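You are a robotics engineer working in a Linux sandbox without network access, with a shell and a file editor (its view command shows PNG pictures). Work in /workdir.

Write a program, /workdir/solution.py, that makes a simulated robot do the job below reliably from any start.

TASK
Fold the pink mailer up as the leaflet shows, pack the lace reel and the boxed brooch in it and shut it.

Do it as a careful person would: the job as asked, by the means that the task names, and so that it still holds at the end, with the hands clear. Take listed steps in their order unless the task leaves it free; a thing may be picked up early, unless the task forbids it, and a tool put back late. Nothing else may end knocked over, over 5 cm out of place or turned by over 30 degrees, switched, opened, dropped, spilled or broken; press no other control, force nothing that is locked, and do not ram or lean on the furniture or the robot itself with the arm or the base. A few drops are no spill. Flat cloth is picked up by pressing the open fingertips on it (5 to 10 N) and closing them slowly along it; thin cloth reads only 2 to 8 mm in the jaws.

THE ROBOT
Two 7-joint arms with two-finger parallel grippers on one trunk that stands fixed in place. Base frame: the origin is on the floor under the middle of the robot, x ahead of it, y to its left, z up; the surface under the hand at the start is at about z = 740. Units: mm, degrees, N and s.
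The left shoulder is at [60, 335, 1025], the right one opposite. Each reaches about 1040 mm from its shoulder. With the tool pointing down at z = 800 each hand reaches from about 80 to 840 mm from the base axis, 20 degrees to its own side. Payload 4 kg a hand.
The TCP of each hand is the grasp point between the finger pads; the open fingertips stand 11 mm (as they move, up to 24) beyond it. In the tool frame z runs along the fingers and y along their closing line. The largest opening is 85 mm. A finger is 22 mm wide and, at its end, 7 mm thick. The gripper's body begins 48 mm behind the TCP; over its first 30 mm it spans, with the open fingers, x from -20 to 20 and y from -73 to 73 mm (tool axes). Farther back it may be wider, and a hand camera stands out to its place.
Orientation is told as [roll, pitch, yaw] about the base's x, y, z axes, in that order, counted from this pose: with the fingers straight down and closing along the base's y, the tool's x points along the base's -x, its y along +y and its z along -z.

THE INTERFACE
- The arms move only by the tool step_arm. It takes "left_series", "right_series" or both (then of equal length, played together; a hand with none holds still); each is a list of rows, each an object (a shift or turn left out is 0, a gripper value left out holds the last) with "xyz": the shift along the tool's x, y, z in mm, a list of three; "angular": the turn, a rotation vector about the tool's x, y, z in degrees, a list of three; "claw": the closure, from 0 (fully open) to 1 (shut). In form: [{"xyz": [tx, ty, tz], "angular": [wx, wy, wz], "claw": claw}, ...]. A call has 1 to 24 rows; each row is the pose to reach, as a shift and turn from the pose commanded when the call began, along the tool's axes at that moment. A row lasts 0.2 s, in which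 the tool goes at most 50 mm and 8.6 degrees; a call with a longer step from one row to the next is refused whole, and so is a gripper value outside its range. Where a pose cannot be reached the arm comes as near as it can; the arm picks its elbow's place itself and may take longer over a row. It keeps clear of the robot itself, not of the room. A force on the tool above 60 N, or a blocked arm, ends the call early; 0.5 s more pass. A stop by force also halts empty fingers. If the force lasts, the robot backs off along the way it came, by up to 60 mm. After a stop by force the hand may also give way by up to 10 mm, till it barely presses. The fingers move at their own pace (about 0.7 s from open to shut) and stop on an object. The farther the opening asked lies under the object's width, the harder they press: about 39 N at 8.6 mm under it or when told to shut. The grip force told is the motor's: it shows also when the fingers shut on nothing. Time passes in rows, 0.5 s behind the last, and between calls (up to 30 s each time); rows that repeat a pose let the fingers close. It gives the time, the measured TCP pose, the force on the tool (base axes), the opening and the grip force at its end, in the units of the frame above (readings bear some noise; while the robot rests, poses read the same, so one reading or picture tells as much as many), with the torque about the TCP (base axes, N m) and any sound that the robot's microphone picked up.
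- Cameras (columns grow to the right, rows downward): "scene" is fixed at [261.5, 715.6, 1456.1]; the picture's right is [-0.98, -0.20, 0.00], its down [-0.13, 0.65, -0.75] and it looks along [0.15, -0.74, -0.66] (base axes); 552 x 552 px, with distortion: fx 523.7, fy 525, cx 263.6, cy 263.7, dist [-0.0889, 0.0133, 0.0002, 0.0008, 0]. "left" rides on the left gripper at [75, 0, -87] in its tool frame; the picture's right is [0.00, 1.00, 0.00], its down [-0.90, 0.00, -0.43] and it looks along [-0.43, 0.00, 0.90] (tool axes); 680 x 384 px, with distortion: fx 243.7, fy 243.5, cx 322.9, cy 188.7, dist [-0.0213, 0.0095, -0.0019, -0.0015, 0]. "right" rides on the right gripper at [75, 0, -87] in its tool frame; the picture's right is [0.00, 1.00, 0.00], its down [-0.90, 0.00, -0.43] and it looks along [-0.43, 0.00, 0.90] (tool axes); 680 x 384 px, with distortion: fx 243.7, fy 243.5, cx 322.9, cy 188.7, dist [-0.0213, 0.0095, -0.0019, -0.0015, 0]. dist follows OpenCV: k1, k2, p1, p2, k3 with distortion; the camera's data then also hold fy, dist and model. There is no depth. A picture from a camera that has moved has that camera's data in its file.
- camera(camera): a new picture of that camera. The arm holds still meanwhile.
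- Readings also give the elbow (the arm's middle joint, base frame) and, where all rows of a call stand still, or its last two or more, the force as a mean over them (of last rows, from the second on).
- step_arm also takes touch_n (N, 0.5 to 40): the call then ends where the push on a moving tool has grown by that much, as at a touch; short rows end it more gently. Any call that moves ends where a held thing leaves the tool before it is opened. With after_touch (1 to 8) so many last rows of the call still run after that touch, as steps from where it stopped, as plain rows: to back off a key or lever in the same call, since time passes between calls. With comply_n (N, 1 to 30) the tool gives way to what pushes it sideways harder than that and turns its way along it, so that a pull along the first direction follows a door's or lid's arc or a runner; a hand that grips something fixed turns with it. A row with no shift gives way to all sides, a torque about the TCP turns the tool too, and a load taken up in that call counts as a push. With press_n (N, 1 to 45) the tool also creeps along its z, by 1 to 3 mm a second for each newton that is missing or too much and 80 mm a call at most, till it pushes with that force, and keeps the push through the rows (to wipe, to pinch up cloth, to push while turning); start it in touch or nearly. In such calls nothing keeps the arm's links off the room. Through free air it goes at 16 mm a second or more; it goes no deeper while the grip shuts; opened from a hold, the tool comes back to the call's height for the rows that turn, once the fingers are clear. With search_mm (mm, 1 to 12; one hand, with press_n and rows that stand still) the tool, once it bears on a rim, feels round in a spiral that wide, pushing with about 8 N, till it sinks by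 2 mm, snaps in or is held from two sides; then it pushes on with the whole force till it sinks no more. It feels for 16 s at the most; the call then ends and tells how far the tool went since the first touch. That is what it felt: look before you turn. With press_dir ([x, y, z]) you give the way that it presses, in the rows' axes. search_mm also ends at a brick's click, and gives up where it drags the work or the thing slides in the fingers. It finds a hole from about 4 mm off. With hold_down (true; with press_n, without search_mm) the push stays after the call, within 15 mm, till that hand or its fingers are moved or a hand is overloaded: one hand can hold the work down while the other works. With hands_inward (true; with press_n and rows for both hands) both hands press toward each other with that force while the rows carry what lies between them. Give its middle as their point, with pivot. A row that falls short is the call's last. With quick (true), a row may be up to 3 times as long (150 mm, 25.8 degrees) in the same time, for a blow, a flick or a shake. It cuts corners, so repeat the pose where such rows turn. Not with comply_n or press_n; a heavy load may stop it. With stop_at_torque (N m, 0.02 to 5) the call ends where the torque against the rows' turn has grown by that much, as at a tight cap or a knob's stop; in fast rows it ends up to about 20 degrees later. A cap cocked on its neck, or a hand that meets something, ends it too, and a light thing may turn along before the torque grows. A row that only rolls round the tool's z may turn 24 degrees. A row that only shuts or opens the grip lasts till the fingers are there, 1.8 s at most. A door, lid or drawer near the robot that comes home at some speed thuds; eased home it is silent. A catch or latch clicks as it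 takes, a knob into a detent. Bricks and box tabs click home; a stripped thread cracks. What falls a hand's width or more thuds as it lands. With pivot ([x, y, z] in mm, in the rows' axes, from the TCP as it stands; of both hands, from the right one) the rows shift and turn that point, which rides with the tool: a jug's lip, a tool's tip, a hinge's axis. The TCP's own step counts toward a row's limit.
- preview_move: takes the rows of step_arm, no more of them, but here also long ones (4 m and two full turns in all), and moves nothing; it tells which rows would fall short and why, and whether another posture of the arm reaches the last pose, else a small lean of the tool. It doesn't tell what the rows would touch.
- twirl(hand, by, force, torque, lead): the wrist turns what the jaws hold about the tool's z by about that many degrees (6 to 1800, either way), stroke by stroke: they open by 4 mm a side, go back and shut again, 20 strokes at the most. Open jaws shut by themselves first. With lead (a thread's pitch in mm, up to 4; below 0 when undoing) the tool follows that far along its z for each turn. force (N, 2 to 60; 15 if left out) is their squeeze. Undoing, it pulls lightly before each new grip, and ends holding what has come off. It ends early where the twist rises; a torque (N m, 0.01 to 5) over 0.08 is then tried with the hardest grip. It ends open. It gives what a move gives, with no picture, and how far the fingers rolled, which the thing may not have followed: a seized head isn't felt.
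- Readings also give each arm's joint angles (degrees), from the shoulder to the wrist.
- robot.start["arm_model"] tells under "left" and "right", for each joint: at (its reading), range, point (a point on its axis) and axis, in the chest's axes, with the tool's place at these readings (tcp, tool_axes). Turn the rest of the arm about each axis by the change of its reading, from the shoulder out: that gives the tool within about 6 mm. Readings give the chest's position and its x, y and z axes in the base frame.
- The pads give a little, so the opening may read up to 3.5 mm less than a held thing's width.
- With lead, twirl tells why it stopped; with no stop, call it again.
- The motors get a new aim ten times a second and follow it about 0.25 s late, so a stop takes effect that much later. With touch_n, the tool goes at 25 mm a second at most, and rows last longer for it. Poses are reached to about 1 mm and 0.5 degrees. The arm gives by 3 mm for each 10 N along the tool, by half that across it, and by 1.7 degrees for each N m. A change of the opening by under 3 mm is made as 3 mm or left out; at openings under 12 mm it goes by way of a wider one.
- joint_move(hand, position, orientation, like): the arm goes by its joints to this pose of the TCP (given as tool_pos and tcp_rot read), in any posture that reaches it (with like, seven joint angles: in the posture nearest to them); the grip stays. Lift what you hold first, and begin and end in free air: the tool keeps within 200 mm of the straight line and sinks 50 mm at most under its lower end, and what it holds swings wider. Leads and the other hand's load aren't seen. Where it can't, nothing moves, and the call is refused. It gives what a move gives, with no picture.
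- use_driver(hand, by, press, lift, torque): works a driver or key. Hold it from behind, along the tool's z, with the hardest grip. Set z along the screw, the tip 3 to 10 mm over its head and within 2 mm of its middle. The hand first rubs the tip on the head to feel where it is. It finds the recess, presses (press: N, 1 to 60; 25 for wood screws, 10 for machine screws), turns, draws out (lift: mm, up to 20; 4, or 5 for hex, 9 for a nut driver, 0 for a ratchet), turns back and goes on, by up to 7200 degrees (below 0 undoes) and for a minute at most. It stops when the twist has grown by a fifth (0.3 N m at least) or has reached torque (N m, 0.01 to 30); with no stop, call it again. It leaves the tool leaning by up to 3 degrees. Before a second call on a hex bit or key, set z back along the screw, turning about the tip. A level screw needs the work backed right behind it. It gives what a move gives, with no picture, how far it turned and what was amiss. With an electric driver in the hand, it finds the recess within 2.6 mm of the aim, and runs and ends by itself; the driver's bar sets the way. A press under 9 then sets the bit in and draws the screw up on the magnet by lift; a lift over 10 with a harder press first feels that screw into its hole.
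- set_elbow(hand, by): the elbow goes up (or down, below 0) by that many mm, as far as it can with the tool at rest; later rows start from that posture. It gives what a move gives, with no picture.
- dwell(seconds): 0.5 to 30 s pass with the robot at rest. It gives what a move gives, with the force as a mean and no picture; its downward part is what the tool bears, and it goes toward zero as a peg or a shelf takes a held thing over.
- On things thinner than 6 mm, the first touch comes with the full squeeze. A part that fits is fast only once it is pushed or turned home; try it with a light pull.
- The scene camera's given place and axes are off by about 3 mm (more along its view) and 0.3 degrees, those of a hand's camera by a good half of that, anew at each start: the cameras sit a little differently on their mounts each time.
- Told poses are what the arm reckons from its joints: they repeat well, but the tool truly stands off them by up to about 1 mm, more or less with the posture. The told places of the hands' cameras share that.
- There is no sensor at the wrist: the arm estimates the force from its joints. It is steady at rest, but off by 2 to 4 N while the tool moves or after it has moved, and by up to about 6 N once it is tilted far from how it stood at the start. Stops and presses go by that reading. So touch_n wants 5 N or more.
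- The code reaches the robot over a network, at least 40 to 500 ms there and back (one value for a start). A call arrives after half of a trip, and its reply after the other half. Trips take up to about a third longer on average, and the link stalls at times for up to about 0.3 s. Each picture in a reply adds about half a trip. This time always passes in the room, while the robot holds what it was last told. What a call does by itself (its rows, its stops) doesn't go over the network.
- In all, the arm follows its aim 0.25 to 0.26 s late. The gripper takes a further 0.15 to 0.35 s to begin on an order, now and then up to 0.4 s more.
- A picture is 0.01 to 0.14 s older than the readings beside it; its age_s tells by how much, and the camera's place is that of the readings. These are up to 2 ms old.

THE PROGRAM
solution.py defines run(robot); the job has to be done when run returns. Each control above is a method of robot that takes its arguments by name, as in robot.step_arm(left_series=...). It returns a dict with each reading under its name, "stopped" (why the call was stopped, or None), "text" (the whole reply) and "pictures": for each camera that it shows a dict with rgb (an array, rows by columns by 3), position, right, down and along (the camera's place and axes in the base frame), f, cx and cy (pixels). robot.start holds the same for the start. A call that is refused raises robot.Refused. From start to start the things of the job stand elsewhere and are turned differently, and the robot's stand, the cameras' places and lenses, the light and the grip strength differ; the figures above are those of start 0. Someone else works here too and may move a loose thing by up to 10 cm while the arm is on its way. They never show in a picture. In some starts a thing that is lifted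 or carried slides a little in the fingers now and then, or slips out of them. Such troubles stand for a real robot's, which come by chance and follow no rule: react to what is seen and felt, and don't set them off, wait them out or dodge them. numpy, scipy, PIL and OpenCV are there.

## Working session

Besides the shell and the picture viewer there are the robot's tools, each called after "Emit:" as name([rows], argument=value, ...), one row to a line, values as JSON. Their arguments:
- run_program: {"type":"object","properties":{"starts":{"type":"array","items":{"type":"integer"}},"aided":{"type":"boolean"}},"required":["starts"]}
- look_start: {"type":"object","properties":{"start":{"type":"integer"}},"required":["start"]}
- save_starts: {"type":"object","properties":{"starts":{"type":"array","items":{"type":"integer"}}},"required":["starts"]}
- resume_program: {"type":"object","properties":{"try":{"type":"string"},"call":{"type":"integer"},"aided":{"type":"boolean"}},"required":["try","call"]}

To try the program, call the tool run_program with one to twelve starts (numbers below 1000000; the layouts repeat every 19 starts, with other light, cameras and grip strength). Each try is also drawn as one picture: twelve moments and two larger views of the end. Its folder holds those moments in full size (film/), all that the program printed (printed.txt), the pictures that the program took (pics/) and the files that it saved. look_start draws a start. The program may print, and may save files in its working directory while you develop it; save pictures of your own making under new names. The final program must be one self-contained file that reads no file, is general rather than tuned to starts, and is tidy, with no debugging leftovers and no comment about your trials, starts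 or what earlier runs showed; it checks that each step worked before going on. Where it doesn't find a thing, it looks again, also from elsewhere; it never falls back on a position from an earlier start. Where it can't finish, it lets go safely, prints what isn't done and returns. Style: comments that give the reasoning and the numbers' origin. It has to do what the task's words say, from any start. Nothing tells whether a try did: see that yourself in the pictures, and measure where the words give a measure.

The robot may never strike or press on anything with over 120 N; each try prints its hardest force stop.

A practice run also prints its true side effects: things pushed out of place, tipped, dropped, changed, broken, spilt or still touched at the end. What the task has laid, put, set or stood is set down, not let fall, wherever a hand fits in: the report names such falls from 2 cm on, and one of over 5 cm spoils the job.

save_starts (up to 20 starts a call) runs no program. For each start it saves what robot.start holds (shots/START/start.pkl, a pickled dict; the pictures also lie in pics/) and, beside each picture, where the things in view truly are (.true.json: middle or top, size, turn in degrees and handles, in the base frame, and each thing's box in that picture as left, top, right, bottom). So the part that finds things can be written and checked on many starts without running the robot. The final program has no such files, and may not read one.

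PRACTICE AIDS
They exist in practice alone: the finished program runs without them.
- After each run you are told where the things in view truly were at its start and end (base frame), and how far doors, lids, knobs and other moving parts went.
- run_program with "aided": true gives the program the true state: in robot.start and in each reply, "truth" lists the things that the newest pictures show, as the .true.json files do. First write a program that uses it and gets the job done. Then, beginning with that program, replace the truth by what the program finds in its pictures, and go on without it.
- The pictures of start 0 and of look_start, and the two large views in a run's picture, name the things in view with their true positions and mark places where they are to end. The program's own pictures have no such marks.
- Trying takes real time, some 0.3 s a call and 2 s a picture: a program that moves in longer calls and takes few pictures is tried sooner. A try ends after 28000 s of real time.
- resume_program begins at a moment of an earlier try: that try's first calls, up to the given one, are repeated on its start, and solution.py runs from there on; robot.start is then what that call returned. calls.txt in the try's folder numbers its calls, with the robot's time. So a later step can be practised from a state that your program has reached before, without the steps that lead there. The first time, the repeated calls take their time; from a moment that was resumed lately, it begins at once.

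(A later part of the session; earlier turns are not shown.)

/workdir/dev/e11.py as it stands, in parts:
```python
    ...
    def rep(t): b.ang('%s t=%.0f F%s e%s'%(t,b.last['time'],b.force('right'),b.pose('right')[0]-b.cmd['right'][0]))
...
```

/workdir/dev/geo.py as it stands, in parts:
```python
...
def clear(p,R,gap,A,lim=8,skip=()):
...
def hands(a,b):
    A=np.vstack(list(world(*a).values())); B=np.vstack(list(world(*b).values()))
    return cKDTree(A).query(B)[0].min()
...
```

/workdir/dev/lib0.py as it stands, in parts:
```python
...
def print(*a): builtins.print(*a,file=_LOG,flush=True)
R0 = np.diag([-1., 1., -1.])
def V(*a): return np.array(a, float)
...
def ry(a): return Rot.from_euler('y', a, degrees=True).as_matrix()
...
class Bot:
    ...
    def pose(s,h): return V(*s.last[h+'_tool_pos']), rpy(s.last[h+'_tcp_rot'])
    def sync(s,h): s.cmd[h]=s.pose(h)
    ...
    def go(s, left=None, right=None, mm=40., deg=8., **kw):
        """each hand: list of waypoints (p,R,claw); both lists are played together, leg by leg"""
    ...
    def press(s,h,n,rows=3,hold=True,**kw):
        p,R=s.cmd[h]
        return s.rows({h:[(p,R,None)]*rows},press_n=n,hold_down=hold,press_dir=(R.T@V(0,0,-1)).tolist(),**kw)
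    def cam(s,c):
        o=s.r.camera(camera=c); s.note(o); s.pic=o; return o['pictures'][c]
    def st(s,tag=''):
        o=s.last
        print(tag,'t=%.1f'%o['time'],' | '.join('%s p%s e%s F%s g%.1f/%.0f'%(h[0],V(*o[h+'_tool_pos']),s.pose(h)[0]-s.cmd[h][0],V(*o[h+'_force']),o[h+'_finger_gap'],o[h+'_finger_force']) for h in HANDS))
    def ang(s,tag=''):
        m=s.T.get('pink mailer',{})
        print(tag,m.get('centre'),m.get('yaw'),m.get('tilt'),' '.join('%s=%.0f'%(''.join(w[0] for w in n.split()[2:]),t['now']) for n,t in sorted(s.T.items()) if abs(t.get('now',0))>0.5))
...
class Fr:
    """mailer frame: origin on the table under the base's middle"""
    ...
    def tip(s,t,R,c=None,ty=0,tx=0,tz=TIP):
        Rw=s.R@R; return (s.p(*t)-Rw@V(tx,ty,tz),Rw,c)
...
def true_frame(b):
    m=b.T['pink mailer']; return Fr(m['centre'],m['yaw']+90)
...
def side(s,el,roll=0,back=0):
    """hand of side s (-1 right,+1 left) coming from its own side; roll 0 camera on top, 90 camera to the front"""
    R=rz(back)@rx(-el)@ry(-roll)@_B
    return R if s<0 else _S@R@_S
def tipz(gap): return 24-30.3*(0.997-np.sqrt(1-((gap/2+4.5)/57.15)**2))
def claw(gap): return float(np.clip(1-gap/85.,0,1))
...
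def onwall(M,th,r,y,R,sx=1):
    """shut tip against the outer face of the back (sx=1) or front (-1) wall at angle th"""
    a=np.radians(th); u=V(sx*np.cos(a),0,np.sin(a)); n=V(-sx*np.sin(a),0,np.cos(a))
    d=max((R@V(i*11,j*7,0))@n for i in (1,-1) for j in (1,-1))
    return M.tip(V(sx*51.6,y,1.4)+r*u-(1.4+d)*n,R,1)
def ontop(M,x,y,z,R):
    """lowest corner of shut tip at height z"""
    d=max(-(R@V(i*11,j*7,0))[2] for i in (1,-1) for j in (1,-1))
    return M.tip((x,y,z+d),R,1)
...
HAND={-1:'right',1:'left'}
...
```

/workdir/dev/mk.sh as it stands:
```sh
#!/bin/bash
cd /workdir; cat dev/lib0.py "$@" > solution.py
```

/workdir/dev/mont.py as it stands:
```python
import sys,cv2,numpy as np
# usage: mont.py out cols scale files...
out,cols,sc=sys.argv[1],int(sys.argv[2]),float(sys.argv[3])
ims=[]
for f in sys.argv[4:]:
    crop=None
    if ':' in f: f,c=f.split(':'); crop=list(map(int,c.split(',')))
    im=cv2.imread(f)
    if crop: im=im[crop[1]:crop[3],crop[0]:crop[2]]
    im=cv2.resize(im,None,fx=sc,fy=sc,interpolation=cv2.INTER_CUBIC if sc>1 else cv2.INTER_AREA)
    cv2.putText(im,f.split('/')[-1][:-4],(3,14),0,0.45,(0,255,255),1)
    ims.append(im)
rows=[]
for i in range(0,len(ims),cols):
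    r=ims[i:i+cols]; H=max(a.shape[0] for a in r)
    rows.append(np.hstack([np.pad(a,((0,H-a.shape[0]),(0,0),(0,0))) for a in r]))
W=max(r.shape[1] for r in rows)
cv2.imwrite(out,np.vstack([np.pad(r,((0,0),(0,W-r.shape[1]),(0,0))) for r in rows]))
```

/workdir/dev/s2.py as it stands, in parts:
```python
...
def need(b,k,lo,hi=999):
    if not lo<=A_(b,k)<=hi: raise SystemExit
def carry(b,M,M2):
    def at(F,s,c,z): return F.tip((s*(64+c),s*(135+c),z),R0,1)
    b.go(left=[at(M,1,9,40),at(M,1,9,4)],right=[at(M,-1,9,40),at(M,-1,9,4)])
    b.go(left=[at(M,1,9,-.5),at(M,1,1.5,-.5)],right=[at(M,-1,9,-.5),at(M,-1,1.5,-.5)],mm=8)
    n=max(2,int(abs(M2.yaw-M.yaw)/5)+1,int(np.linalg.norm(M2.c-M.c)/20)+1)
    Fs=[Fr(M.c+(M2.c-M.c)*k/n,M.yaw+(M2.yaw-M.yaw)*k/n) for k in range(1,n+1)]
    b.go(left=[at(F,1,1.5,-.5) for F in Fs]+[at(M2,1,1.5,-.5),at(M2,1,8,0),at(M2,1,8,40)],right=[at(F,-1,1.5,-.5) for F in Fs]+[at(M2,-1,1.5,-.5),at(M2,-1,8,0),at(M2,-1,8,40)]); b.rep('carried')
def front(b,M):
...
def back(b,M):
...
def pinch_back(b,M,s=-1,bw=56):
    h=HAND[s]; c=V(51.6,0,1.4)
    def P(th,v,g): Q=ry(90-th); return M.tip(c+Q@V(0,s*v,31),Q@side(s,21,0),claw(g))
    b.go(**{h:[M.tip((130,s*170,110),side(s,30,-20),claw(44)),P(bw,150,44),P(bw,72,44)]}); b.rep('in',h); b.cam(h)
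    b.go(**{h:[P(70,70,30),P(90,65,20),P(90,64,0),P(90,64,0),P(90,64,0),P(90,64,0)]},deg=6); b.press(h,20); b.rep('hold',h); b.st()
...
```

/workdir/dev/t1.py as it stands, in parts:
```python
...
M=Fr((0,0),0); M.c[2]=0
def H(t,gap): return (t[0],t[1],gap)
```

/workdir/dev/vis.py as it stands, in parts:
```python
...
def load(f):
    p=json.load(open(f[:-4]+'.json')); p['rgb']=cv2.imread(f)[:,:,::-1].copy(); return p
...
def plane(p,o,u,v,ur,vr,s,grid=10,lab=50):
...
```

View /workdir/start0/pics/000_scene.png

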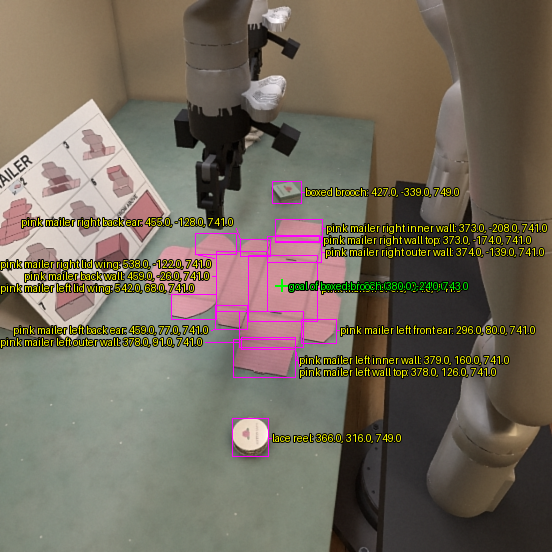

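```bash
cd /workdir; cat > dev/q.py <<'E'
import sys; sys.path.insert(0,'dev')
from vis import *
import glob
ims=[]
for f in sorted(glob.glob('shots/0/pics/*.png')):
    p=load(f); print(f)
    ims.append(plane(p,(0,0,740),(0,-1,0),(-1,0,0),(-400,400),(-400,-150),1.2))
cv2.imwrite('v/edge0.png',np.vstack(ims))
E
python dev/q.py; cat runs/040/log.txt; ls runs/040 runs/040/film; cat dev/geo.py | head -120; cat dev/t1.py
```

```text
shots/0/pics/000_left.png
shots/0/pics/000_right.png
shots/0/pics/000_scene.png
import numpy as np, cv2
from scipy.spatial.transform import Rotation as Rot
from scipy.spatial import cKDTree
def V(*a): return np.array(a,float)
def boxpts(x,y,z,s=3.):
    g=[np.linspace(a,b,max(2,int(abs(b-a)/s)+1)) for a,b in (x,y,z)]
    P=np.stack(np.meshgrid(*g,indexing='ij'),-1)
    m=np.ones(P.shape[:3],bool); m[1:-1,1:-1,1:-1]=False
    return P[m]
def bar(a,b,r,hx):
    a,b=V(*a),V(*b); L=np.linalg.norm(b-a); u=(b-a)/L; n=V(-u[1],u[0])
    P=boxpts((-hx,hx),(-r*.7,L+r*.7),(-r,r)); yz=a+P[:,1:2]*u+P[:,2:3]*n
    return np.c_[P[:,0],yz]
def cyl(r,z0,z1):
    a,z=np.meshgrid(np.linspace(0,6.283,50),np.arange(z0,z1,5.)); return np.c_[r*np.cos(a.ravel()),r*np.sin(a.ravel()),z.ravel()]
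def tipz(gap): return -32.7+np.sqrt(57.15**2-(gap/2-5.2+9.5)**2*0-(gap/2+0.0-5.0)**2*1.0) if False else 24-57.15*(np.cos(np.arcsin(4.5/57.15))-np.cos(np.arcsin((gap/2+4.5)/57.15)))*13/24.5
def grip(gap):
    g=gap/2; t=tipz(gap); P={'pad':[],'link':[]}
    for s in (1,-1):
        m=V(1,s,1); k=g/42.5
        P['pad']+=[boxpts((-11,11),(g,g+7),(t-37,t),2)*m, boxpts((-11,11),(g+7,g+13),(t-39,t-6),2)*m]
        P['link']+=[bar((g+12,t-45),(g+24+3*k,t-47),6,14)*m, bar((g+24+3*k,t-47),(57+9*k**.5,-64-25*k),6,17)*m, bar((g+10,t-45),(13,-82),6,19)*m]
    P={k:np.vstack(v) for k,v in P.items()}
    P['palm']=np.vstack([boxpts((-20,20),(-22,22),(-70,-48)),boxpts((-20,20),(-42,42),(-100,-70))])
    P['body']=np.vstack([cyl(38,-215,-93),cyl(46,-355,-215)])
    P['block']=boxpts((-55,-30),(-18,18),(-125,-80))
    P['cam']=np.vstack([boxpts((66,101),(-15,15),(-117,-81)),boxpts((38,70),(-5,5),(-125,-102)),boxpts((38,82),(-45,45),(-180,-140),5)])
    return P
def mir(p): return [(x,-y) for x,y in p]
ear=[(54.5,79.8),(112,79.8),(111,103.5),(96.5,128),(58.5,128),(54.5,124)]
wing=[(116.5,72),(121,90),(131,105),(143,117),(157,127),(187,127),(206,72)]
PAN={'base':(None,None,None,[(-51.6,-83.2),(51.6,-83.2),(51.6,83.2),(-51.6,83.2)]),
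 'fw':('base',(-51.6,0),(0,1),[(-113.5,-79.8),(-51.6,-79.8),(-51.6,79.8),(-113.5,79.8)]),
 'bw':('base',(51.6,0),(0,-1),[(114.8,-79.8),(51.6,-79.8),(51.6,79.8),(114.8,79.8)]),
 'l':('bw',(114.8,0),(0,-1),[(114.8,-72),(214.2,-72),(214.2,72),(114.8,72)]),
 'tf':('l',(214.2,0),(0,-1),[(214.2,-69),(255,-69),(266,-64),(270.4,-53),(270.4,53),(266,64),(255,69),(214.2,69)])}
for n,s in (('l',1),('r',-1)):
    f=(lambda p:p) if s>0 else mir
    PAN[n+'be']=('bw',(0,s*79.8),(s,0),f(ear)); PAN[n+'fe']=('fw',(0,s*79.8),(s,0),f([(-x,y) for x,y in ear]))
    PAN[n+'lw']=('l',(0,s*72),(s,0),f(wing))
    PAN[n+'ow']=('base',(0,s*83.2),(s,0),f([(-53,83.2),(53,83.2),(53,146.3),(-53,146.3)]))
    PAN[n+'wt']=(n+'ow',(0,s*146.3),(s,0),f([(-49,146.3),(49,146.3),(49,153),(-49,153)]))
    PAN[n+'iw']=(n+'wt',(0,s*153),(s,0),f([(-48.5,153),(48.5,153),(46,214.5),(-46,214.5)]))
def xf(n,A):
    par,p,ax,_=PAN[n]
    if par is None: return np.eye(3),V(0,0,1.4)
    R,t=xf(par,A); Q=Rot.from_rotvec(V(*ax,0)*np.radians(A.get(n,0))).as_matrix(); p=V(*p,0)
    return R@Q, t+R@(p-Q@p)
def polydist(q,poly):
    poly=np.array(poly,float); a=poly; b=np.roll(poly,-1,0); d=b-a
    t=np.clip(((q[:,None]-a)*d).sum(-1)/(d*d).sum(-1),0,1); e=q[:,None]-a-t[...,None]*d
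    cr=d[:,0]*(q[:,None,1]-a[:,1])-d[:,1]*(q[:,None,0]-a[:,0]); ins=(cr>=0).all(1)|(cr<=0).all(1)
    return np.where(ins,0,np.linalg.norm(e,axis=-1).min(1))
def world(p,R,gap): return {k:v@R.T+p for k,v in grip(gap).items()}
def clear(p,R,gap,A,lim=8,skip=()):
    out=[]
    for k,W in world(p,R,gap).items():
        if W[:,2].min()<lim: out.append('%s-table %.0f'%(k,W[:,2].min()))
        for n in PAN:
            if n in skip: continue
            Q,t=xf(n,A); q=(W-t)@Q; q=q[abs(q[:,2])<lim+2]
            if len(q):
                d=np.hypot(polydist(q[:,:2],PAN[n][3]),q[:,2]).min()-1.4
                if d<lim: out.append('%s-%s %.0f'%(k,n,d))
    return ', '.join(out)
def hands(a,b):
    A=np.vstack(list(world(*a).values())); B=np.vstack(list(world(*b).values()))
    return cKDTree(A).query(B)[0].min()
def draw(H,A,fn=None,sc=1.1):
    ims=[]
    for (u,v,o) in ((V(1,0,0),V(0,0,-1),(200,300)),(V(0,-1,0),V(0,0,-1),(250,300)),(V(0,-1,0),V(-1,0,0),(250,200))):
        im=np.full((int(340*sc),int(500*sc),3),255,np.uint8); pr=lambda X:(np.c_[X@u+o[0],X@v+o[1]]*sc).astype(np.int32)
        for i,h in enumerate(H):
            for k,W in world(*h).items():
                q=pr(W); m=(q[:,0]>=0)&(q[:,0]<im.shape[1])&(q[:,1]>=0)&(q[:,1]<im.shape[0]); im[q[m,1],q[m,0]]=((0,0,0),(200,80,0))[i%2]
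        for n in PAN:
            Q,t=xf(n,A); P=np.c_[np.array(PAN[n][3]),np.zeros(len(PAN[n][3]))]@Q.T+t
            cv2.polylines(im,[pr(P)],True,(160,60,255),1)
        ims.append(im)
    im=np.hstack(ims)
    if fn: cv2.imwrite(fn,im)
    return im
import sys; sys.path.insert(0,'/workdir/dev')
from geo import *
exec(open('/workdir/dev/lib0.py').read().replace("_LOG=open('log.txt','w')","_LOG=sys.stdout"))
M=Fr((0,0),0); M.c[2]=0
def H(t,gap): return (t[0],t[1],gap)cat: runs/040/log.txt: No such file or directory
ls: cannot access 'runs/040': No such file or directory
ls: cannot access 'runs/040/film': No such file or directory
```

```bash
cd /workdir; ls runs | tail -5; dev/L
```

```text
036_start0
037_start0
038_start0
039_start0
040_start0
/workdir/runs/040_start0
 [376.0, -24.0, 741.0] -91.0 0 
carried t=6 F[0.9 1.2 0.6] e[-0.1  0.2  0.3] [345.0, -20.0, 742.0] -88.0 0 
hold t=10 F[ 0.  -1.9  1.5] e[-0.4 -0.5  0.1] [345.0, -20.0, 741.0] -88.0 0 
  stopped: stopped in row 7 (left hand): the force on the tool passed its limit at 60 N (the readings
f50 t=13 F[ 0.4 -0.6  1.7] e[0. 0. 0.] [357.0, -20.0, 741.0] -86.0 0 lbe=1 rbe=1
```

View /workdir/v/edge0.png

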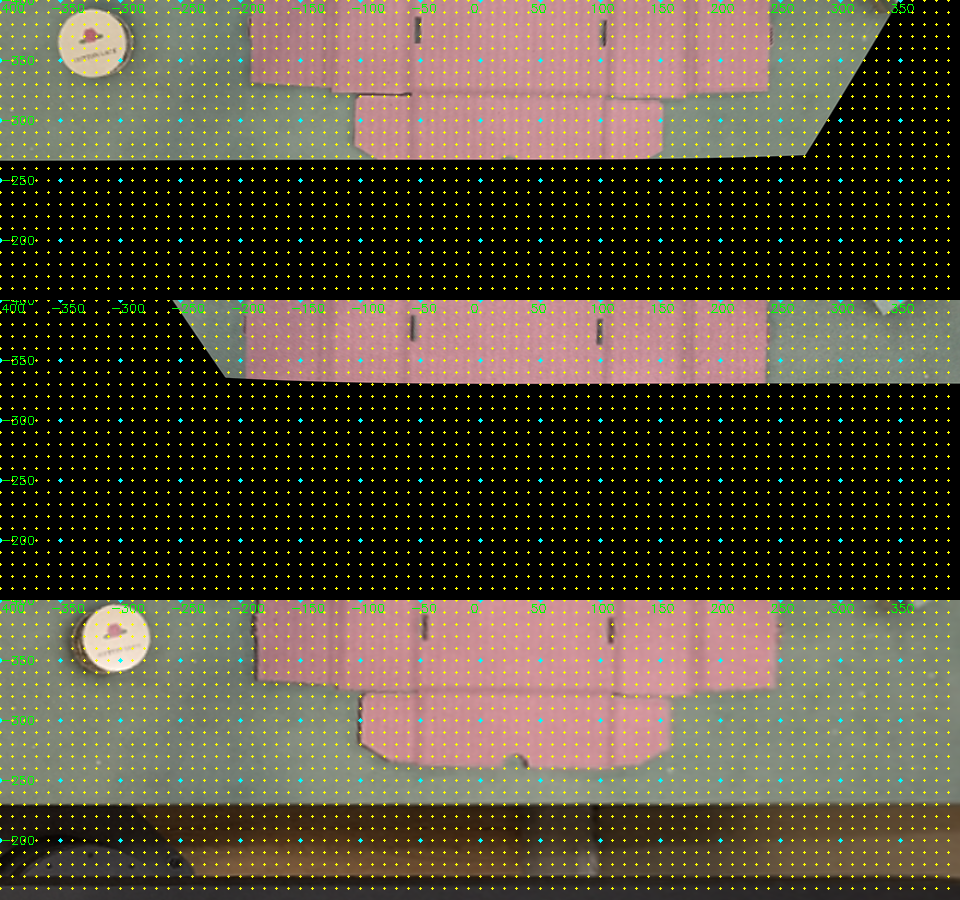

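```bash
cd /workdir; cat > dev/e25.py <<'E'
def run(robot):
    b=Bot(robot); M=true_frame(b); b.ang(); carry(b,M,Fr((311,-20),0)); M=true_frame(b)
    front(b,M); M=true_frame(b); back(b,M); M=true_frame(b); pinch_back(b,M)
E
dev/mk.sh dev/s2.py dev/e25.py
```

```text
(no output)
```

Emit:
run_program(starts=[0], aided=true)

```text
start 0: the program ran to its end; ended at 42 s after 20 calls; force stops 0; side effects: mailer front is still touched; picture: runs/041_start0/film.png
truly, at the start (base frame, mm): pink mailer middle [376.0, -24.0, 741.0], turned -91.0 degrees; lace reel middle [366.0, 316.0, 749.0], turned -76.0 degrees; pink mailer inside top [380.0, -24.0, 743.0], turned -91.0 degrees; boxed brooch middle [427.0, -339.0, 749.0], turned 124.0 degrees; pink mailer right back ear middle [455.0, -128.0, 741.0], turned to 0.0 degrees (shut 90.0, open 0.0); pink mailer right inner wall middle [373.0, -208.0, 741.0], turned to -0.0 degrees (shut 90.0, open 0.0); pink mailer right lid wing middle [538.0, -122.0, 741.0], turned to 0.0 degrees (shut 90.0, open 0.0); pink mailer right wall top middle [373.0, -174.0, 741.0], turned to -0.0 degrees (shut 90.0, open 0.0); pink mailer left inner wall middle [379.0, 160.0, 741.0], turned to -0.0 degrees (shut 90.0, open 0.0); pink mailer left wall top middle [378.0, 126.0, 741.0], turned to -0.0 degrees (shut 90.0, open 0.0); pink mailer left back ear middle [459.0, 77.0, 741.0], turned to 0.0 degrees (shut 90.0, open 0.0); pink mailer left outer wall middle [378.0, 91.0, 741.0], turned to -0.0 degrees (shut 90.0, open 0.0); pink mailer right outer wall middle [374.0, -139.0, 741.0], turned to -0.0 degrees (shut 90.0, open 0.0); pink mailer left lid wing middle [542.0, 68.0, 741.0], turned to 0.0 degrees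 (shut 90.0, open 0.0); pink mailer left front ear middle [296.0, 80.0, 741.0], turned to -0.0 degrees (shut 90.0, open 0.0); pink mailer back wall middle [459.0, -26.0, 741.0], turned to -0.0 degrees (shut 90.0, open 0.0)
truly, at the end (base frame, mm): pink mailer middle [319.0, -19.0, 742.0], turned -86.0 degrees; lace reel middle [366.0, 316.0, 749.0], turned -76.0 degrees; pink mailer inside top [323.0, -18.0, 743.0], turned -86.0 degrees; boxed brooch middle [427.0, -339.0, 749.0], turned 124.0 degrees; pink mailer front wall middle [268.0, -22.0, 773.0], turned to 90.6 degrees (shut 90.0, open 0.0); pink mailer left front ear middle [246.0, 73.0, 772.0], turned to -43.1 degrees (shut 90.0, open 0.0); pink mailer right lid wing middle [489.0, -100.0, 752.0], turned to 28.1 degrees (shut 90.0, open 0.0); pink mailer left outer wall middle [311.0, 96.0, 742.0], turned to 0.7 degrees (shut 90.0, open 0.0); pink mailer tuck flap middle [560.0, -2.0, 742.0], turned to 0.0 degrees (shut 90.0, open 0.0); pink mailer lid middle [483.0, -7.0, 742.0], turned to 0.1 degrees (shut 90.0, open 0.0); pink mailer left wall top middle [308.0, 131.0, 742.0], turned to 1.2 degrees (shut 90.0, open 0.0); pink mailer right front ear middle [259.0, -119.0, 772.0], turned to -43.1 degrees (shut 90.0, open 0.0); pink mailer back wall middle [402.0, -13.0, 742.0], turned to -0.2 degrees (shut 90.0, open 0.0); pink mailer left back ear middle [393.0, 89.0, 742.0], turned to 1.4 degrees (shut 90.0, open 0.0); pink mailer left inner wall middle [306.0, 165.0, 744.0], turned to 1.3 degrees (shut 90.0, open 0.0); pink mailer right back ear middle [407.0, -115.0, 742.0], turned to 0.1 degrees (shut 90.0, open 0.0)
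truly, parts that move: pink mailer right back ear turns from 90 (shut) to 0 (open) degrees: 0 at the start, 0 to 0.1 on the way, 0.1 at the end; pink mailer right inner wall turns from 90 (shut) to 0 (open) degrees: -0 at the start, -0 to -0 on the way, 0 at the end; pink mailer right lid wing turns from 90 (shut) to 0 (open) degrees: 0 at the start, 0 to 58.3 on the way, 28.1 at the end; pink mailer right wall top turns from 90 (shut) to 0 (open) degrees: -0 at the start, -0 to -0 on the way, 0 at the end; pink mailer left inner wall turns from 90 (shut) to 0 (open) degrees: -0 at the start, -0 to 2 on the way, 1.3 at the end; pink mailer left wall top turns from 90 (shut) to 0 (open) degrees: -0 at the start, -0 to 2.4 on the way, 1.2 at the end; pink mailer left back ear turns from 90 (shut) to 0 (open) degrees: 0 at the start, 0 to 1.4 on the way, 1.4 at the end; pink mailer left outer wall turns from 90 (shut) to 0 (open) degrees: -0 at the start, -0 to 5.2 on the way, 0.7 at the end
```

```bash
cd /workdir; dev/L
```

```text
/workdir/runs/041_start0
 [376.0, -24.0, 741.0] -91.0 0 
  NEAR right 253
carried t=6 F[ 0.2  1.1 -0.1] e[-0.1  0.2  0. ] [318.0, -20.0, 742.0] -88.0 0 
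hold t=11 F[-1.1 -0.5  0.1] e[-0.   0.   0.3] [318.0, -20.0, 741.0] -88.0 0 
f50 t=13 F[-7.3  0.2  2.4] e[-2.7 -0.4  0.1] [319.0, -20.0, 741.0] -87.0 0 fw=52
f140 t=15 F[-7.8  0.5  4.5] e[-2.9  0.6  0.3] [319.0, -20.0, 741.0] -87.0 0 fw=137 lfe=-4 rfe=-4
f160 t=17 F[-7.5 -1.  17.1] e[-2.8  0.3  5.8] [319.0, -20.0, 741.0] -87.0 0 fw=161 lfe=-74 rfe=-74
held t=22 F[-7.2 -1.3 17. ] e[-2.5  0.3  5.4] [319.0, -21.0, 741.0] -87.0 0 fw=161 lfe=-78 rfe=-78
free t=25 F[ 0.1 -0.5  1.9] e[-0.8  0.  -0.1] [319.0, -21.0, 741.0] -87.0 0 fw=94 lfe=-43 rfe=-43
hold t=34 F[-0.2 -0.2  1. ] e[ 0.  -0.2  0.2] [318.0, -20.0, 742.0] -87.0 0 fw=90 lfe=-43 rfe=-43
rolled t=35 F[0.  0.  4.3] e[-0.3 -0.3 -0.2] [318.0, -17.0, 769.0] -87.0 12 fw=89 lfe=-43 liw=2 low=5 lwt=2 rfe=-43
under t=37 F[ 6.1 -5.8  4.4] e[ 5.3 -5.4  1.4] [314.0, -7.0, 765.0] -84.0 11 fw=92 lbe=1 lfe=-43 liw=2 low=5 lwt=2 l=2 rfe=-43 rlw=5
down t=40 F[-0.1 -0.7  4.1] e[-0.2 -0.7  0.5] [319.0, -18.0, 742.0] -86.0 0 fw=91 lbe=1 lfe=-43 liw=1 low=1 lwt=1 l=2 rfe=-43 rlw=58
20 t=42 F[0.4 1.9 2.3] e[-0.  -0.3  0.1] [319.0, -19.0, 742.0] -86.0 0 fw=91 lbe=1 lfe=-43 liw=1 low=1 lwt=1 rfe=-43 rlw=28
```

```bash
cd /workdir; ls runs/041_start0/pics runs/041_start0/film; cat runs/041_start0/calls.txt | cut -c1-100; python dev/mont.py v/a.png 2 0.8 runs/041_start0/pics/*.png
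```

```text
runs/041_start0/film:
00_0s.png
01_7s.png
02_7s.png
03_13s.png
04_22s.png
05_22s.png
06_22s.png
07_32s.png
08_37s.png
09_42s.png
10_42s.png
11_42s.png

runs/041_start0/pics:
000_left.json
000_left.png
000_right.json
000_right.png
000_scene.json
000_scene.png
013_scene.json
013_scene.png
021_right.json
021_right.png
1 2.7 s step_arm
2 4.2 s step_arm
3 6.5 s step_arm
4 9.5 s step_arm
5 11.0 s step_arm
6 13.2 s step_arm
7 15.2 s step_arm
8 17.1 s step_arm
9 21.9 s dwell
10 22.3 s camera
11 25.2 s step_arm
12 26.7 s step_arm
13 31.7 s step_arm
14 33.9 s step_arm
15 35.4 s step_arm
16 36.6 s step_arm
17 36.9 s camera
18 38.9 s step_arm
19 40.3 s step_arm
20 42.0 s step_arm
```

View /workdir/runs/041_start0/film.png

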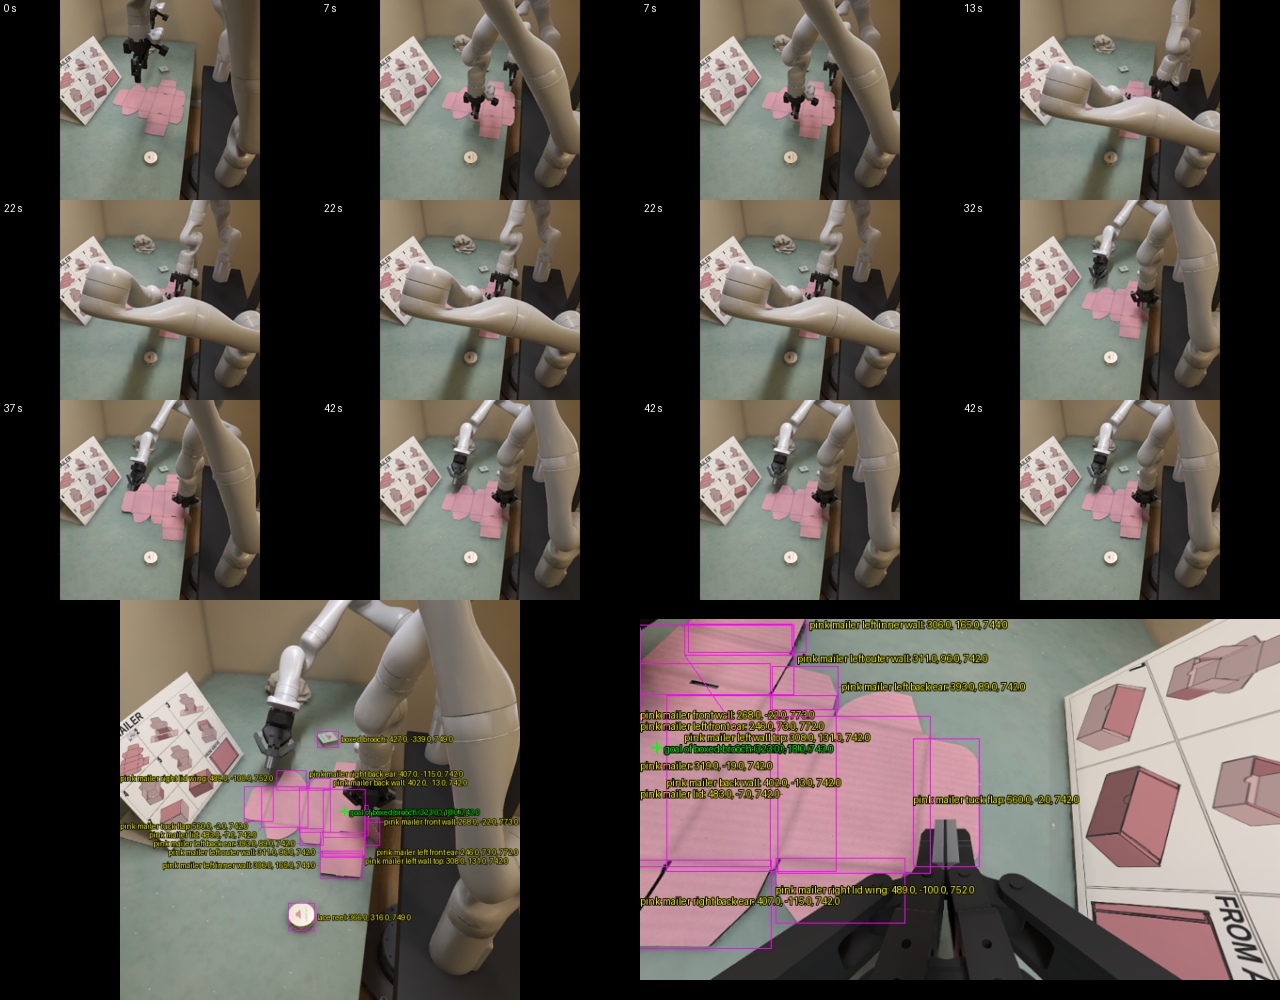

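View /workdir/v/a.png

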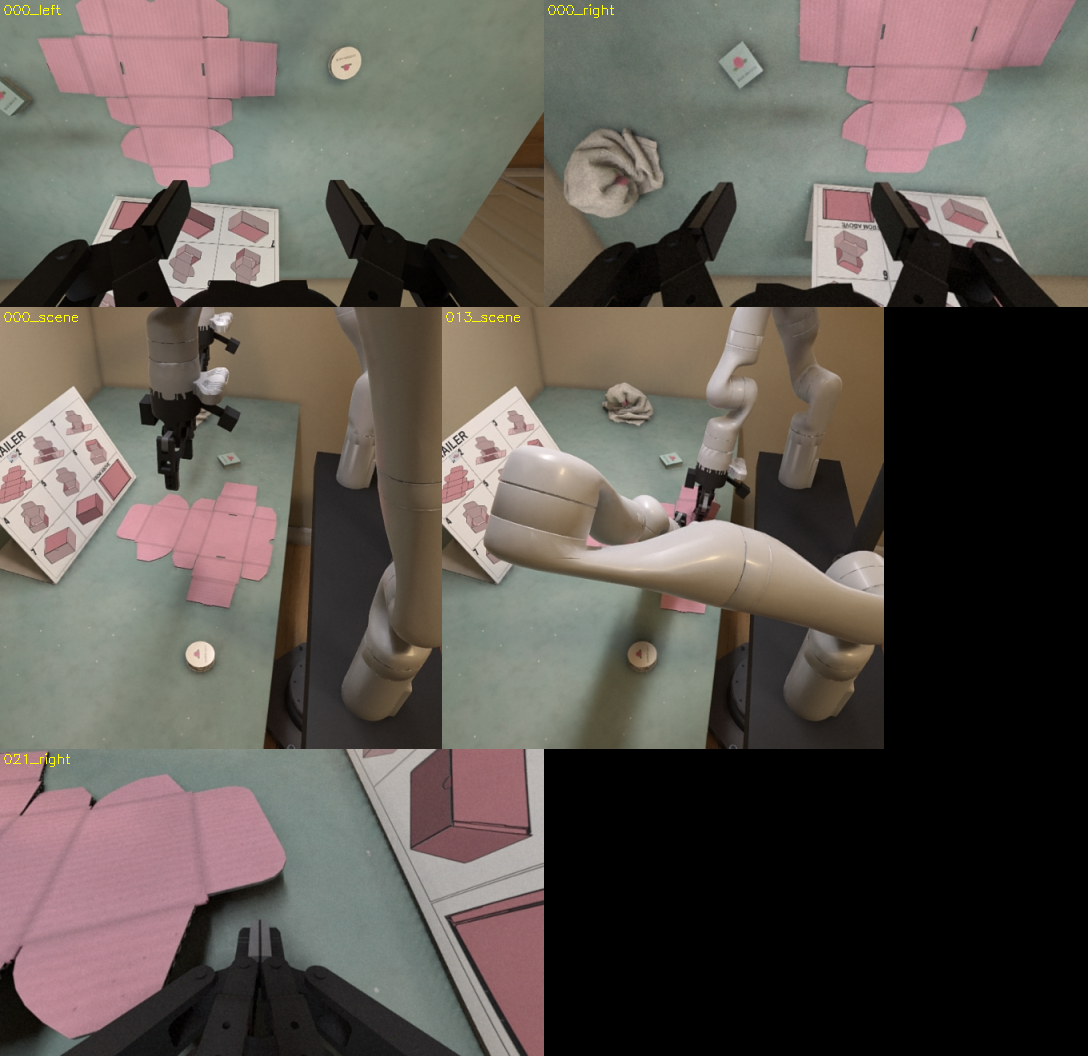

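```bash
cd /workdir; cat > dev/q.py <<'E'
exec(open('/workdir/dev/t1.py').read())
exec(open('/workdir/dev/s2.py').read())
c=V(51.6,0,1.4)
def up(t,a):
    Q=ry(-a); return (c+Q@(t[0]-c),Q@t[1])
for el,ro,bk in ((47,90,15),(47,45,30),(45,30,40),(40,45,45),(40,60,55),(45,0,40),(40,90,70)):
    R=side(1,el,ro,bk); t=ontop(M,96,15,3,R)
    p,Q=up(t,102); s=clear(p,Q,0,{'bw':102},lim=25,skip=('bw','l','lbe','llw','tf'))
    print(el,ro,bk,[k for k in s.split(', ') if 'table' not in k], clear(t[0],t[1],0,{},lim=12,skip=('bw',)))
    Rr=ry(-30)@R0; a=np.radians(102); r=M.tip((51.6-140*np.cos(a)-10,-26,140*np.sin(a)),Rr,1)
    print('   hands',hands(H(t,0),H(r,0)))
for el,ro,bk in ((47,90,15),(47,70,10),(47,90,8),(42,60,15),(45,45,10)):
    R=side(1,el,ro,bk); t=ontop(M,24,15,3,R)
    print(el,ro,bk,clear(t[0],t[1],0,{'bw':60},lim=20,skip=('base',)),'|',[clear(t[0],t[1],0,{'fw':f,'lfe':e},lim=15,skip=('base','bw')) for f,e in ((90,0),(140,0),(150,-30),(161,-75))])
E
python dev/q.py
```

```text
47 90 15 ['link-base 8', 'link-fw 5', 'link-lfe 19', 'link-low 19', 'palm-base 11', 'palm-fw 10', 'palm-lfe 13', 'palm-low 18', 'body-base 10', 'body-fw 9', 'body-lfe 5', 'body-low 5', 'body-lwt 23', 'cam-base 21', 'cam-fw 20', 'cam-lfe -1', 'cam-low -1', 'cam-lwt 9', 'cam-liw 0'] pad-table 3, pad-l 4
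   hands 54.069021480881865
47 45 30 ['link-base 24', 'link-low 24', 'body-lfe 24', 'cam-base 10', 'cam-fw -1', 'cam-lfe -1', 'cam-low 9'] pad-table 3, pad-l 9
   hands 57.44467264524838
45 30 40 ['cam-base 22', 'cam-fw -1', 'cam-lfe -1', 'cam-low 22'] pad-table 3, pad-l 8
   hands 49.95669973838132
40 45 45 ['cam-base 22', 'cam-fw -1', 'cam-lfe -1', 'cam-low 15'] pad-table 3, pad-l 7
   hands 74.33894703366396
40 60 55 ['cam-fw 21', 'cam-lfe 3', 'cam-low 14'] pad-table 3, pad-l 3, link-l 11
   hands 63.41205234437227
45 0 40 ['link-base 11', 'link-fw 22', 'link-lfe 19', 'link-low 8', 'palm-base 25', 'palm-low 25', 'cam-fw 0', 'cam-lfe 23'] pad-table 3, pad-l 5
   hands 37.39702449150084
40 90 70 [''] pad-table 2, pad-l 1, link-l 10
   hands 60.21932740108999
47 90 15 pad-table 3, pad-bw 12, link-table 18, link-bw 3, link-lbe -1, link-low 19, palm-bw 13, palm-lbe 8, palm-llw 19, body-llw 14, block-bw 15, block-l 0, block-lbe 17, block-llw -1 | ['pad-table 3', 'pad-table 3, link-fw 14', 'pad-table 3, pad-fw 11, link-fw 11', 'pad-table 3, pad-fw 4, link-fw 9']
47 70 10 pad-table 3, pad-bw 17, link-table 19, link-bw 17, link-lbe 20, link-low 19, block-bw 18, block-l 5, block-lbe 8, block-llw 0 | ['pad-table 3', 'pad-table 3, link-fw 11, link-lfe 10', 'pad-table 3, pad-fw 11, link-fw 3, link-lfe 4', 'pad-table 3, pad-fw 5, link-fw 3, link-lfe 2']
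47 90 8 pad-table 3, pad-bw 14, link-table 18, link-bw 10, link-lbe 8, link-low 19, palm-bw 20, palm-lbe 17, block-bw 18, block-l 10, block-lbe 17, block-llw 0 | ['pad-table 3, cam-lfe 13', 'pad-table 3, link-fw 11', 'pad-table 3, pad-fw 10, link-fw 6, link-lfe 14', 'pad-table 3, pad-fw 4, link-fw 5, link-lfe 9, palm-lfe 15']
42 60 15 pad-table 3, pad-bw 17, link-table 15, link-bw 15, link-lbe 18, link-low 15, palm-bw 19, palm-lbe 19, body-lbe 19, body-llw 10, block-bw 15, block-l 9, block-lbe -0, block-llw -1 | ['pad-table 3, link-low 15', 'pad-table 3, link-fw 12, link-lfe 11, link-low 15', 'pad-table 3, pad-fw 13, link-fw 3, link-lfe 4, link-low 15', 'pad-table 3, pad-fw 5, link-fw 4, link-lfe 3, link-low 15']
45 45 10 pad-table 3, pad-bw 15, link-table 19, link-bw 15, link-l 15, link-low 20, block-bw 19, block-lbe 5, block-llw -1 | ['pad-table 3', 'pad-table 3, link-fw -1, link-lfe -1', 'pad-table 3, pad-fw 8, link-fw -1, link-lfe -0', 'pad-table 3, pad-fw 1, link-fw 6, link-lfe -1']
```

```bash
cd /workdir; cat > dev/q.py <<'E'
exec(open('/workdir/dev/t1.py').read())
exec(open('/workdir/dev/s2.py').read())
import re
def mn(s): 
    v=[(int(k.split()[1]),k) for k in s.split(', ') if k and 'table' not in k and not k.endswith('low',0,k.rfind(' '))]
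    return min(v) if v else (99,'')
for el in (38,47,56):
  for ro in (90,105):
    for bk in (0,8):
        R=side(1,el,ro,bk); t=ontop(M,24,15,3,R)
        print(el,ro,bk,mn(clear(t[0],t[1],0,{'bw':52},lim=25,skip=('base',))),'|',[mn(clear(t[0],t[1],0,{'fw':f,'lfe':e},lim=15,skip=('base','bw','lbe'))) for f,e in ((90,0),(140,0),(150,-30),(161,-75))])
c=V(51.6,0,1.4)
def P(th,v,g,dx=0,el=21): Q=ry(90-th); return M.tip(V(51.6+dx,-v,32),Q@side(-1,el,0),claw(g),tz=tipz(g))
for bw in (40,52):
  for th,g,dx in ((90,70,28),(75,60,28),(70,50,28)):
    for v in (120,90,66):
        t=P(th,v,g,dx); print(bw,th,g,v,clear(t[0],t[1],g,{'bw':bw,'fw':90,'rfe':-43},lim=10))
E
python dev/q.py
```

```text
38 90 0 (13, 'block-lbe 13') | [(1, 'cam-lfe 1'), (7, 'palm-fw 7'), (2, 'link-fw 2'), (-1, 'link-fw -1')]
38 90 8 (2, 'link-lbe 2') | [(7, 'cam-lfe 7'), (12, 'link-fw 12'), (7, 'link-fw 7'), (3, 'link-fw 3')]
38 105 0 (5, 'link-lbe 5') | [(-1, 'cam-lfe -1'), (5, 'link-fw 5'), (2, 'link-fw 2'), (1, 'link-fw 1')]
38 105 8 (-1, 'link-lbe -1') | [(2, 'cam-lfe 2'), (8, 'link-fw 8'), (5, 'cam-lfe 5'), (2, 'pad-fw 2')]
47 90 0 (15, 'pad-bw 15') | [(12, 'cam-lfe 12'), (8, 'link-fw 8'), (2, 'link-fw 2'), (-1, 'link-fw -1')]
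47 90 8 (11, 'block-llw 11') | [(13, 'cam-lfe 13'), (11, 'link-fw 11'), (6, 'link-fw 6'), (4, 'pad-fw 4')]
47 105 0 (13, 'pad-bw 13') | [(4, 'cam-lfe 4'), (6, 'link-fw 6'), (3, 'link-fw 3'), (2, 'pad-fw 2')]
47 105 8 (4, 'link-lbe 4') | [(9, 'cam-lfe 9'), (9, 'link-fw 9'), (8, 'link-fw 8'), (2, 'pad-fw 2')]
56 90 0 (15, 'pad-bw 15') | [(99, ''), (8, 'link-fw 8'), (2, 'link-fw 2'), (3, 'link-fw 3')]
56 90 8 (14, 'pad-bw 14') | [(99, ''), (11, 'link-fw 11'), (6, 'link-fw 6'), (4, 'pad-fw 4')]
56 105 0 (14, 'pad-bw 14') | [(13, 'cam-lfe 13'), (7, 'link-fw 7'), (5, 'link-fw 5'), (2, 'pad-fw 2')]
56 105 8 (12, 'pad-bw 12') | [(99, ''), (9, 'link-fw 9'), (7, 'pad-fw 7'), (2, 'pad-fw 2')]
40 90 70 120 
40 90 70 90 pad-rlw 2, link-rlw -1
40 90 70 66 pad-l 5, pad-rlw -1, link-rlw -1, palm-rbe 6
40 75 60 120 
40 75 60 90 pad-rlw 9, link-rlw 6
40 75 60 66 pad-l 9, pad-rlw 4, link-rlw -1, palm-rbe 7
40 70 50 120 
40 70 50 90 pad-rbe 10, pad-rlw 10, link-rlw 8
40 70 50 66 pad-bw 8, pad-l 8, pad-rbe 9, pad-rlw 3, link-rlw -1, palm-rbe 8, palm-rlw 8
52 90 70 120 
52 90 70 90 
52 90 70 66 link-rlw -0, palm-rbe 3, palm-rlw 5
52 75 60 120 
52 75 60 90 
52 75 60 66 link-rlw 8, palm-rbe 5, palm-rlw 5
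52 70 50 120 
52 70 50 90 
52 70 50 66 link-rlw 10, palm-rbe 7, palm-rlw 6
```

```bash
cd /workdir; cat > dev/q.py <<'E'
exec(open('/workdir/dev/t1.py').read())
exec(open('/workdir/dev/s2.py').read())
def mn(s): 
    v=[(int(k.split()[1]),k) for k in s.split(', ') if k and 'table' not in k]
    return min(v) if v else (99,'')
c=V(51.6,0,1.4)
def up(t,a):
    Q=ry(-a); return (c+Q@(t[0]-c),Q@t[1])
for y in (15,55):
 for el,ro,bk in ((40,90,45),(40,90,55),(48,90,55),(35,70,45),(35,45,30),(30,30,25),(30,0,25),(35,0,35),(30,90,45)):
    R=side(1,el,ro,bk); t=ontop(M,100,y,3,R)
    p,Q=up(t,96); s=clear(p,Q,0,{'bw':96},lim=25,skip=('bw','l','lbe','llw','tf'))
    print(y,el,ro,bk,mn(s), clear(t[0],t[1],0,{},lim=10,skip=('bw',)), t[0]-309.5*R[:,2])
E
python dev/q.py
```

```text
15 40 90 45 (17, 'cam-low 17') pad-table 2, pad-l -1 [280.6 195.6 222.7]
15 40 90 55 (99, '') pad-table 2, pad-l -1 [309.3 161.5 222.7]
15 48 90 55 (99, '') pad-table 3, pad-l 1 [282.8 143.  255.5]
15 35 70 45 (13, 'cam-lfe 13') pad-table 2, pad-l -1, link-table 7, link-l 6, link-llw 5 [293.2 208.2 202.8]
15 35 45 30 (-1, 'cam-fw -1') pad-table 3, pad-l 7, link-l 9, link-llw 9 [236.6 251.6 204.7]
15 30 30 25 (-1, 'cam-lfe -1') pad-table 3, pad-l 7, link-l 10, link-lbe 9 [222.1 276.8 181. ]
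15 30 0 25 (10, 'link-low 10') pad-table 3, pad-l 3 [222.1 276.8 179.3]
15 35 0 35 (22, 'link-low 22') pad-table 3, pad-l 4 [256.7 238.8 203.3]
15 30 90 45 (99, '') pad-table 1, pad-l -1, link-table -3, link-l -1, link-llw -1 [304.2 219.2 175.8]
55 40 90 45 (17, 'cam-liw 17') pad-table 2, pad-l -1, pad-lbe 5, pad-llw 6 [280.6 235.6 222.7]
55 40 90 55 (99, '') pad-table 2, pad-l -1, pad-lbe 6, pad-llw 6 [309.3 201.5 222.7]
55 48 90 55 (99, '') pad-table 3, pad-l 1, pad-lbe 7, pad-llw 7 [282.8 183.  255.5]
55 35 70 45 (16, 'cam-liw 16') pad-table 2, pad-l -1, pad-lbe 9, pad-llw 6, link-table 7, link-llw 5 [293.2 248.2 202.8]
55 35 45 30 (-1, 'cam-lfe -1') pad-table 3, pad-l 7, pad-lbe 7, pad-llw 8 [236.6 291.6 204.7]
55 30 30 25 (-1, 'cam-lfe -1') pad-table 3, pad-l 7, pad-lbe 6, link-lbe 7 [222.1 316.8 181. ]
55 30 0 25 (10, 'link-low 10') pad-table 3, pad-l 3, pad-lbe 8, pad-llw 8 [222.1 316.8 179.3]
55 35 0 35 (22, 'link-low 22') pad-table 3, pad-l 4, pad-lbe 8, pad-llw 10 [256.7 278.8 203.3]
55 30 90 45 (99, '') pad-table 1, pad-l -1, pad-lbe 4, pad-llw 4, link-table -3, link-l 6, link-llw -1 [304.2 259.2 175.8]
```

```bash
cd /workdir; cat > dev/s3.py <<'E'
def back0(b,M):
    RL=side(1,50,90,50); y=-26
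    F=lambda x,z,lean=12: M.tip((x,y,z),ry(-lean)@R0,1,tx=-11)
    b.go(left=[ontop(M,88,60,60,RL),ontop(M,88,10,25,RL),ontop(M,88,10,5,RL)],right=[F(-128,50),F(-124,25),F(-120,-20)]); b.press('left',20); b.rep('hold')
    def arc(a,lean,d=20): return F(51.6-165*np.cos(np.radians(a))+d*np.tan(np.radians(lean))+3,165*np.sin(np.radians(a))-d,lean)
    b.go(right=[arc(0,12),arc(4,12),arc(10,12),arc(20,14),arc(32,18)],mm=25); b.rep('32'); need(b,'bw',22)
    def W(a,lean,r=146): return F(51.6-r*np.cos(np.radians(a))-1.4*np.sin(np.radians(a)),r*np.sin(np.radians(a)),lean)
    b.go(right=[arc(45,22),W(60,24),W(75,24),W(88,24),W(96,24),W(96,24)]); b.rep('96')
    b.go(right=[W(80,20),W(62,16),W(45,12),F(-75,165,0)]); b.rep('rest'); b.cam('right')
    T=lambda a,r=140: M.tip((51.6-r*np.cos(np.radians(a))+4,y,r*np.sin(np.radians(a))+4),R0,1,tx=11)
    RH=side(1,52,90,8)
    b.go(left=[ontop(M,88,40,40,RL),ontop(M,60,150,130,RH)],right=[F(-75,165,0),T(70,165)]); b.sync('left')
    b.go(right=[T(56),T(42),T(28),T(14),T(3)]); b.rep('flat')
def front(b,M):
    RL=side(1,52,90,8)
    F=lambda x,z,lean=-12: M.tip((x,-26,z),ry(lean)@R0,1,tx=-11)
    b.go(left=[ontop(M,22,60,60,RL),ontop(M,24,15,25,RL),ontop(M,24,15,5,RL)],right=[F(-110,30),F(-124,15),F(-120,-20)]); b.press('left',30); b.rep('hold')
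    arc=lambda a,d=20: F(-51.6-62*np.cos(np.radians(a))+d*.21+5,62*np.sin(np.radians(a))-d)
    b.go(right=[arc(a) for a in (0,0,8,16,26,38,50)],mm=20); b.rep('f50'); need(b,'fw',35)
    def W(th,el,lean,dz=0,r=52):
        p,R,c=onwall(M,th,r,-26,ry(-lean)@side(-1,el,90),-1); return (p-V(0,0,dz),R,c)
    b.go(right=[W(65,90,10,r=44),W(80,88,8,r=48),W(100,85,8,r=50),W(120,80,8),W(140,78,8,2)],mm=25); b.rep('f140')
    b.go(right=[W(152,78,8,8),W(160,78,8,10)],mm=6); b.rep('f160'); b.dw(3); b.rep('held')
    b.go(right=[W(th,80,8) for th in (150,130,110,90,70)]+[M.tip((-85,-26,90),side(-1,80,90),1)]); b.rep('free'); need(b,'fw',80)
def pinch_back(b,M,s=-1):
    h=HAND[s]; o=HAND[-s]
    def P(th,v,g,dx=0): return M.tip((51.6+dx,s*v,32),ry(90-th)@side(s,21,0),claw(g),tz=tipz(g))
    b.go(**{h:[M.tip((-20,s*130,140),side(s,60,45),claw(50)),M.tip((76,s*170,90),side(s,30,-18),claw(50)),P(72,150,50,24),P(72,85,50,24)],o:[(b.cmd[o][0]+V(0,-s*30,40),None),M.tip((0,-s*170,130),side(-s,45,45),1)]}); b.sync(o); b.rep('in',h); b.cam(h)
    b.go(**{h:[P(80,74,36,12),P(90,65,20,2)]+[P(90,64,0)]*5},deg=5); b.rep('hold',h); b.st()
def drag(b,M,M2,h):
    p,R=b.pose(h); Q=M2.R@M.R.T; b.cmd[h]=(p,R)
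    b.go(**{h:[(p+V(0,0,1.5),R),(M2.c+Q@(p-M.c)+V(0,0,1.5),Q@R),(M2.c+Q@(p-M.c),Q@R)]},mm=30); b.press(h,20); b.rep('dragged',h)
E
cat > dev/e27.py <<'E'
def run(robot):
    b=Bot(robot); M=true_frame(b); back0(b,M); b.cam('right'); M=true_frame(b)
    front(b,M); M=true_frame(b); pinch_back(b,M); M=true_frame(b); drag(b,M,Fr((430,-20),0),'right'); b.cam('left')
E
dev/mk.sh dev/s2.py dev/s3.py dev/e27.py
```

```text
(no output)
```

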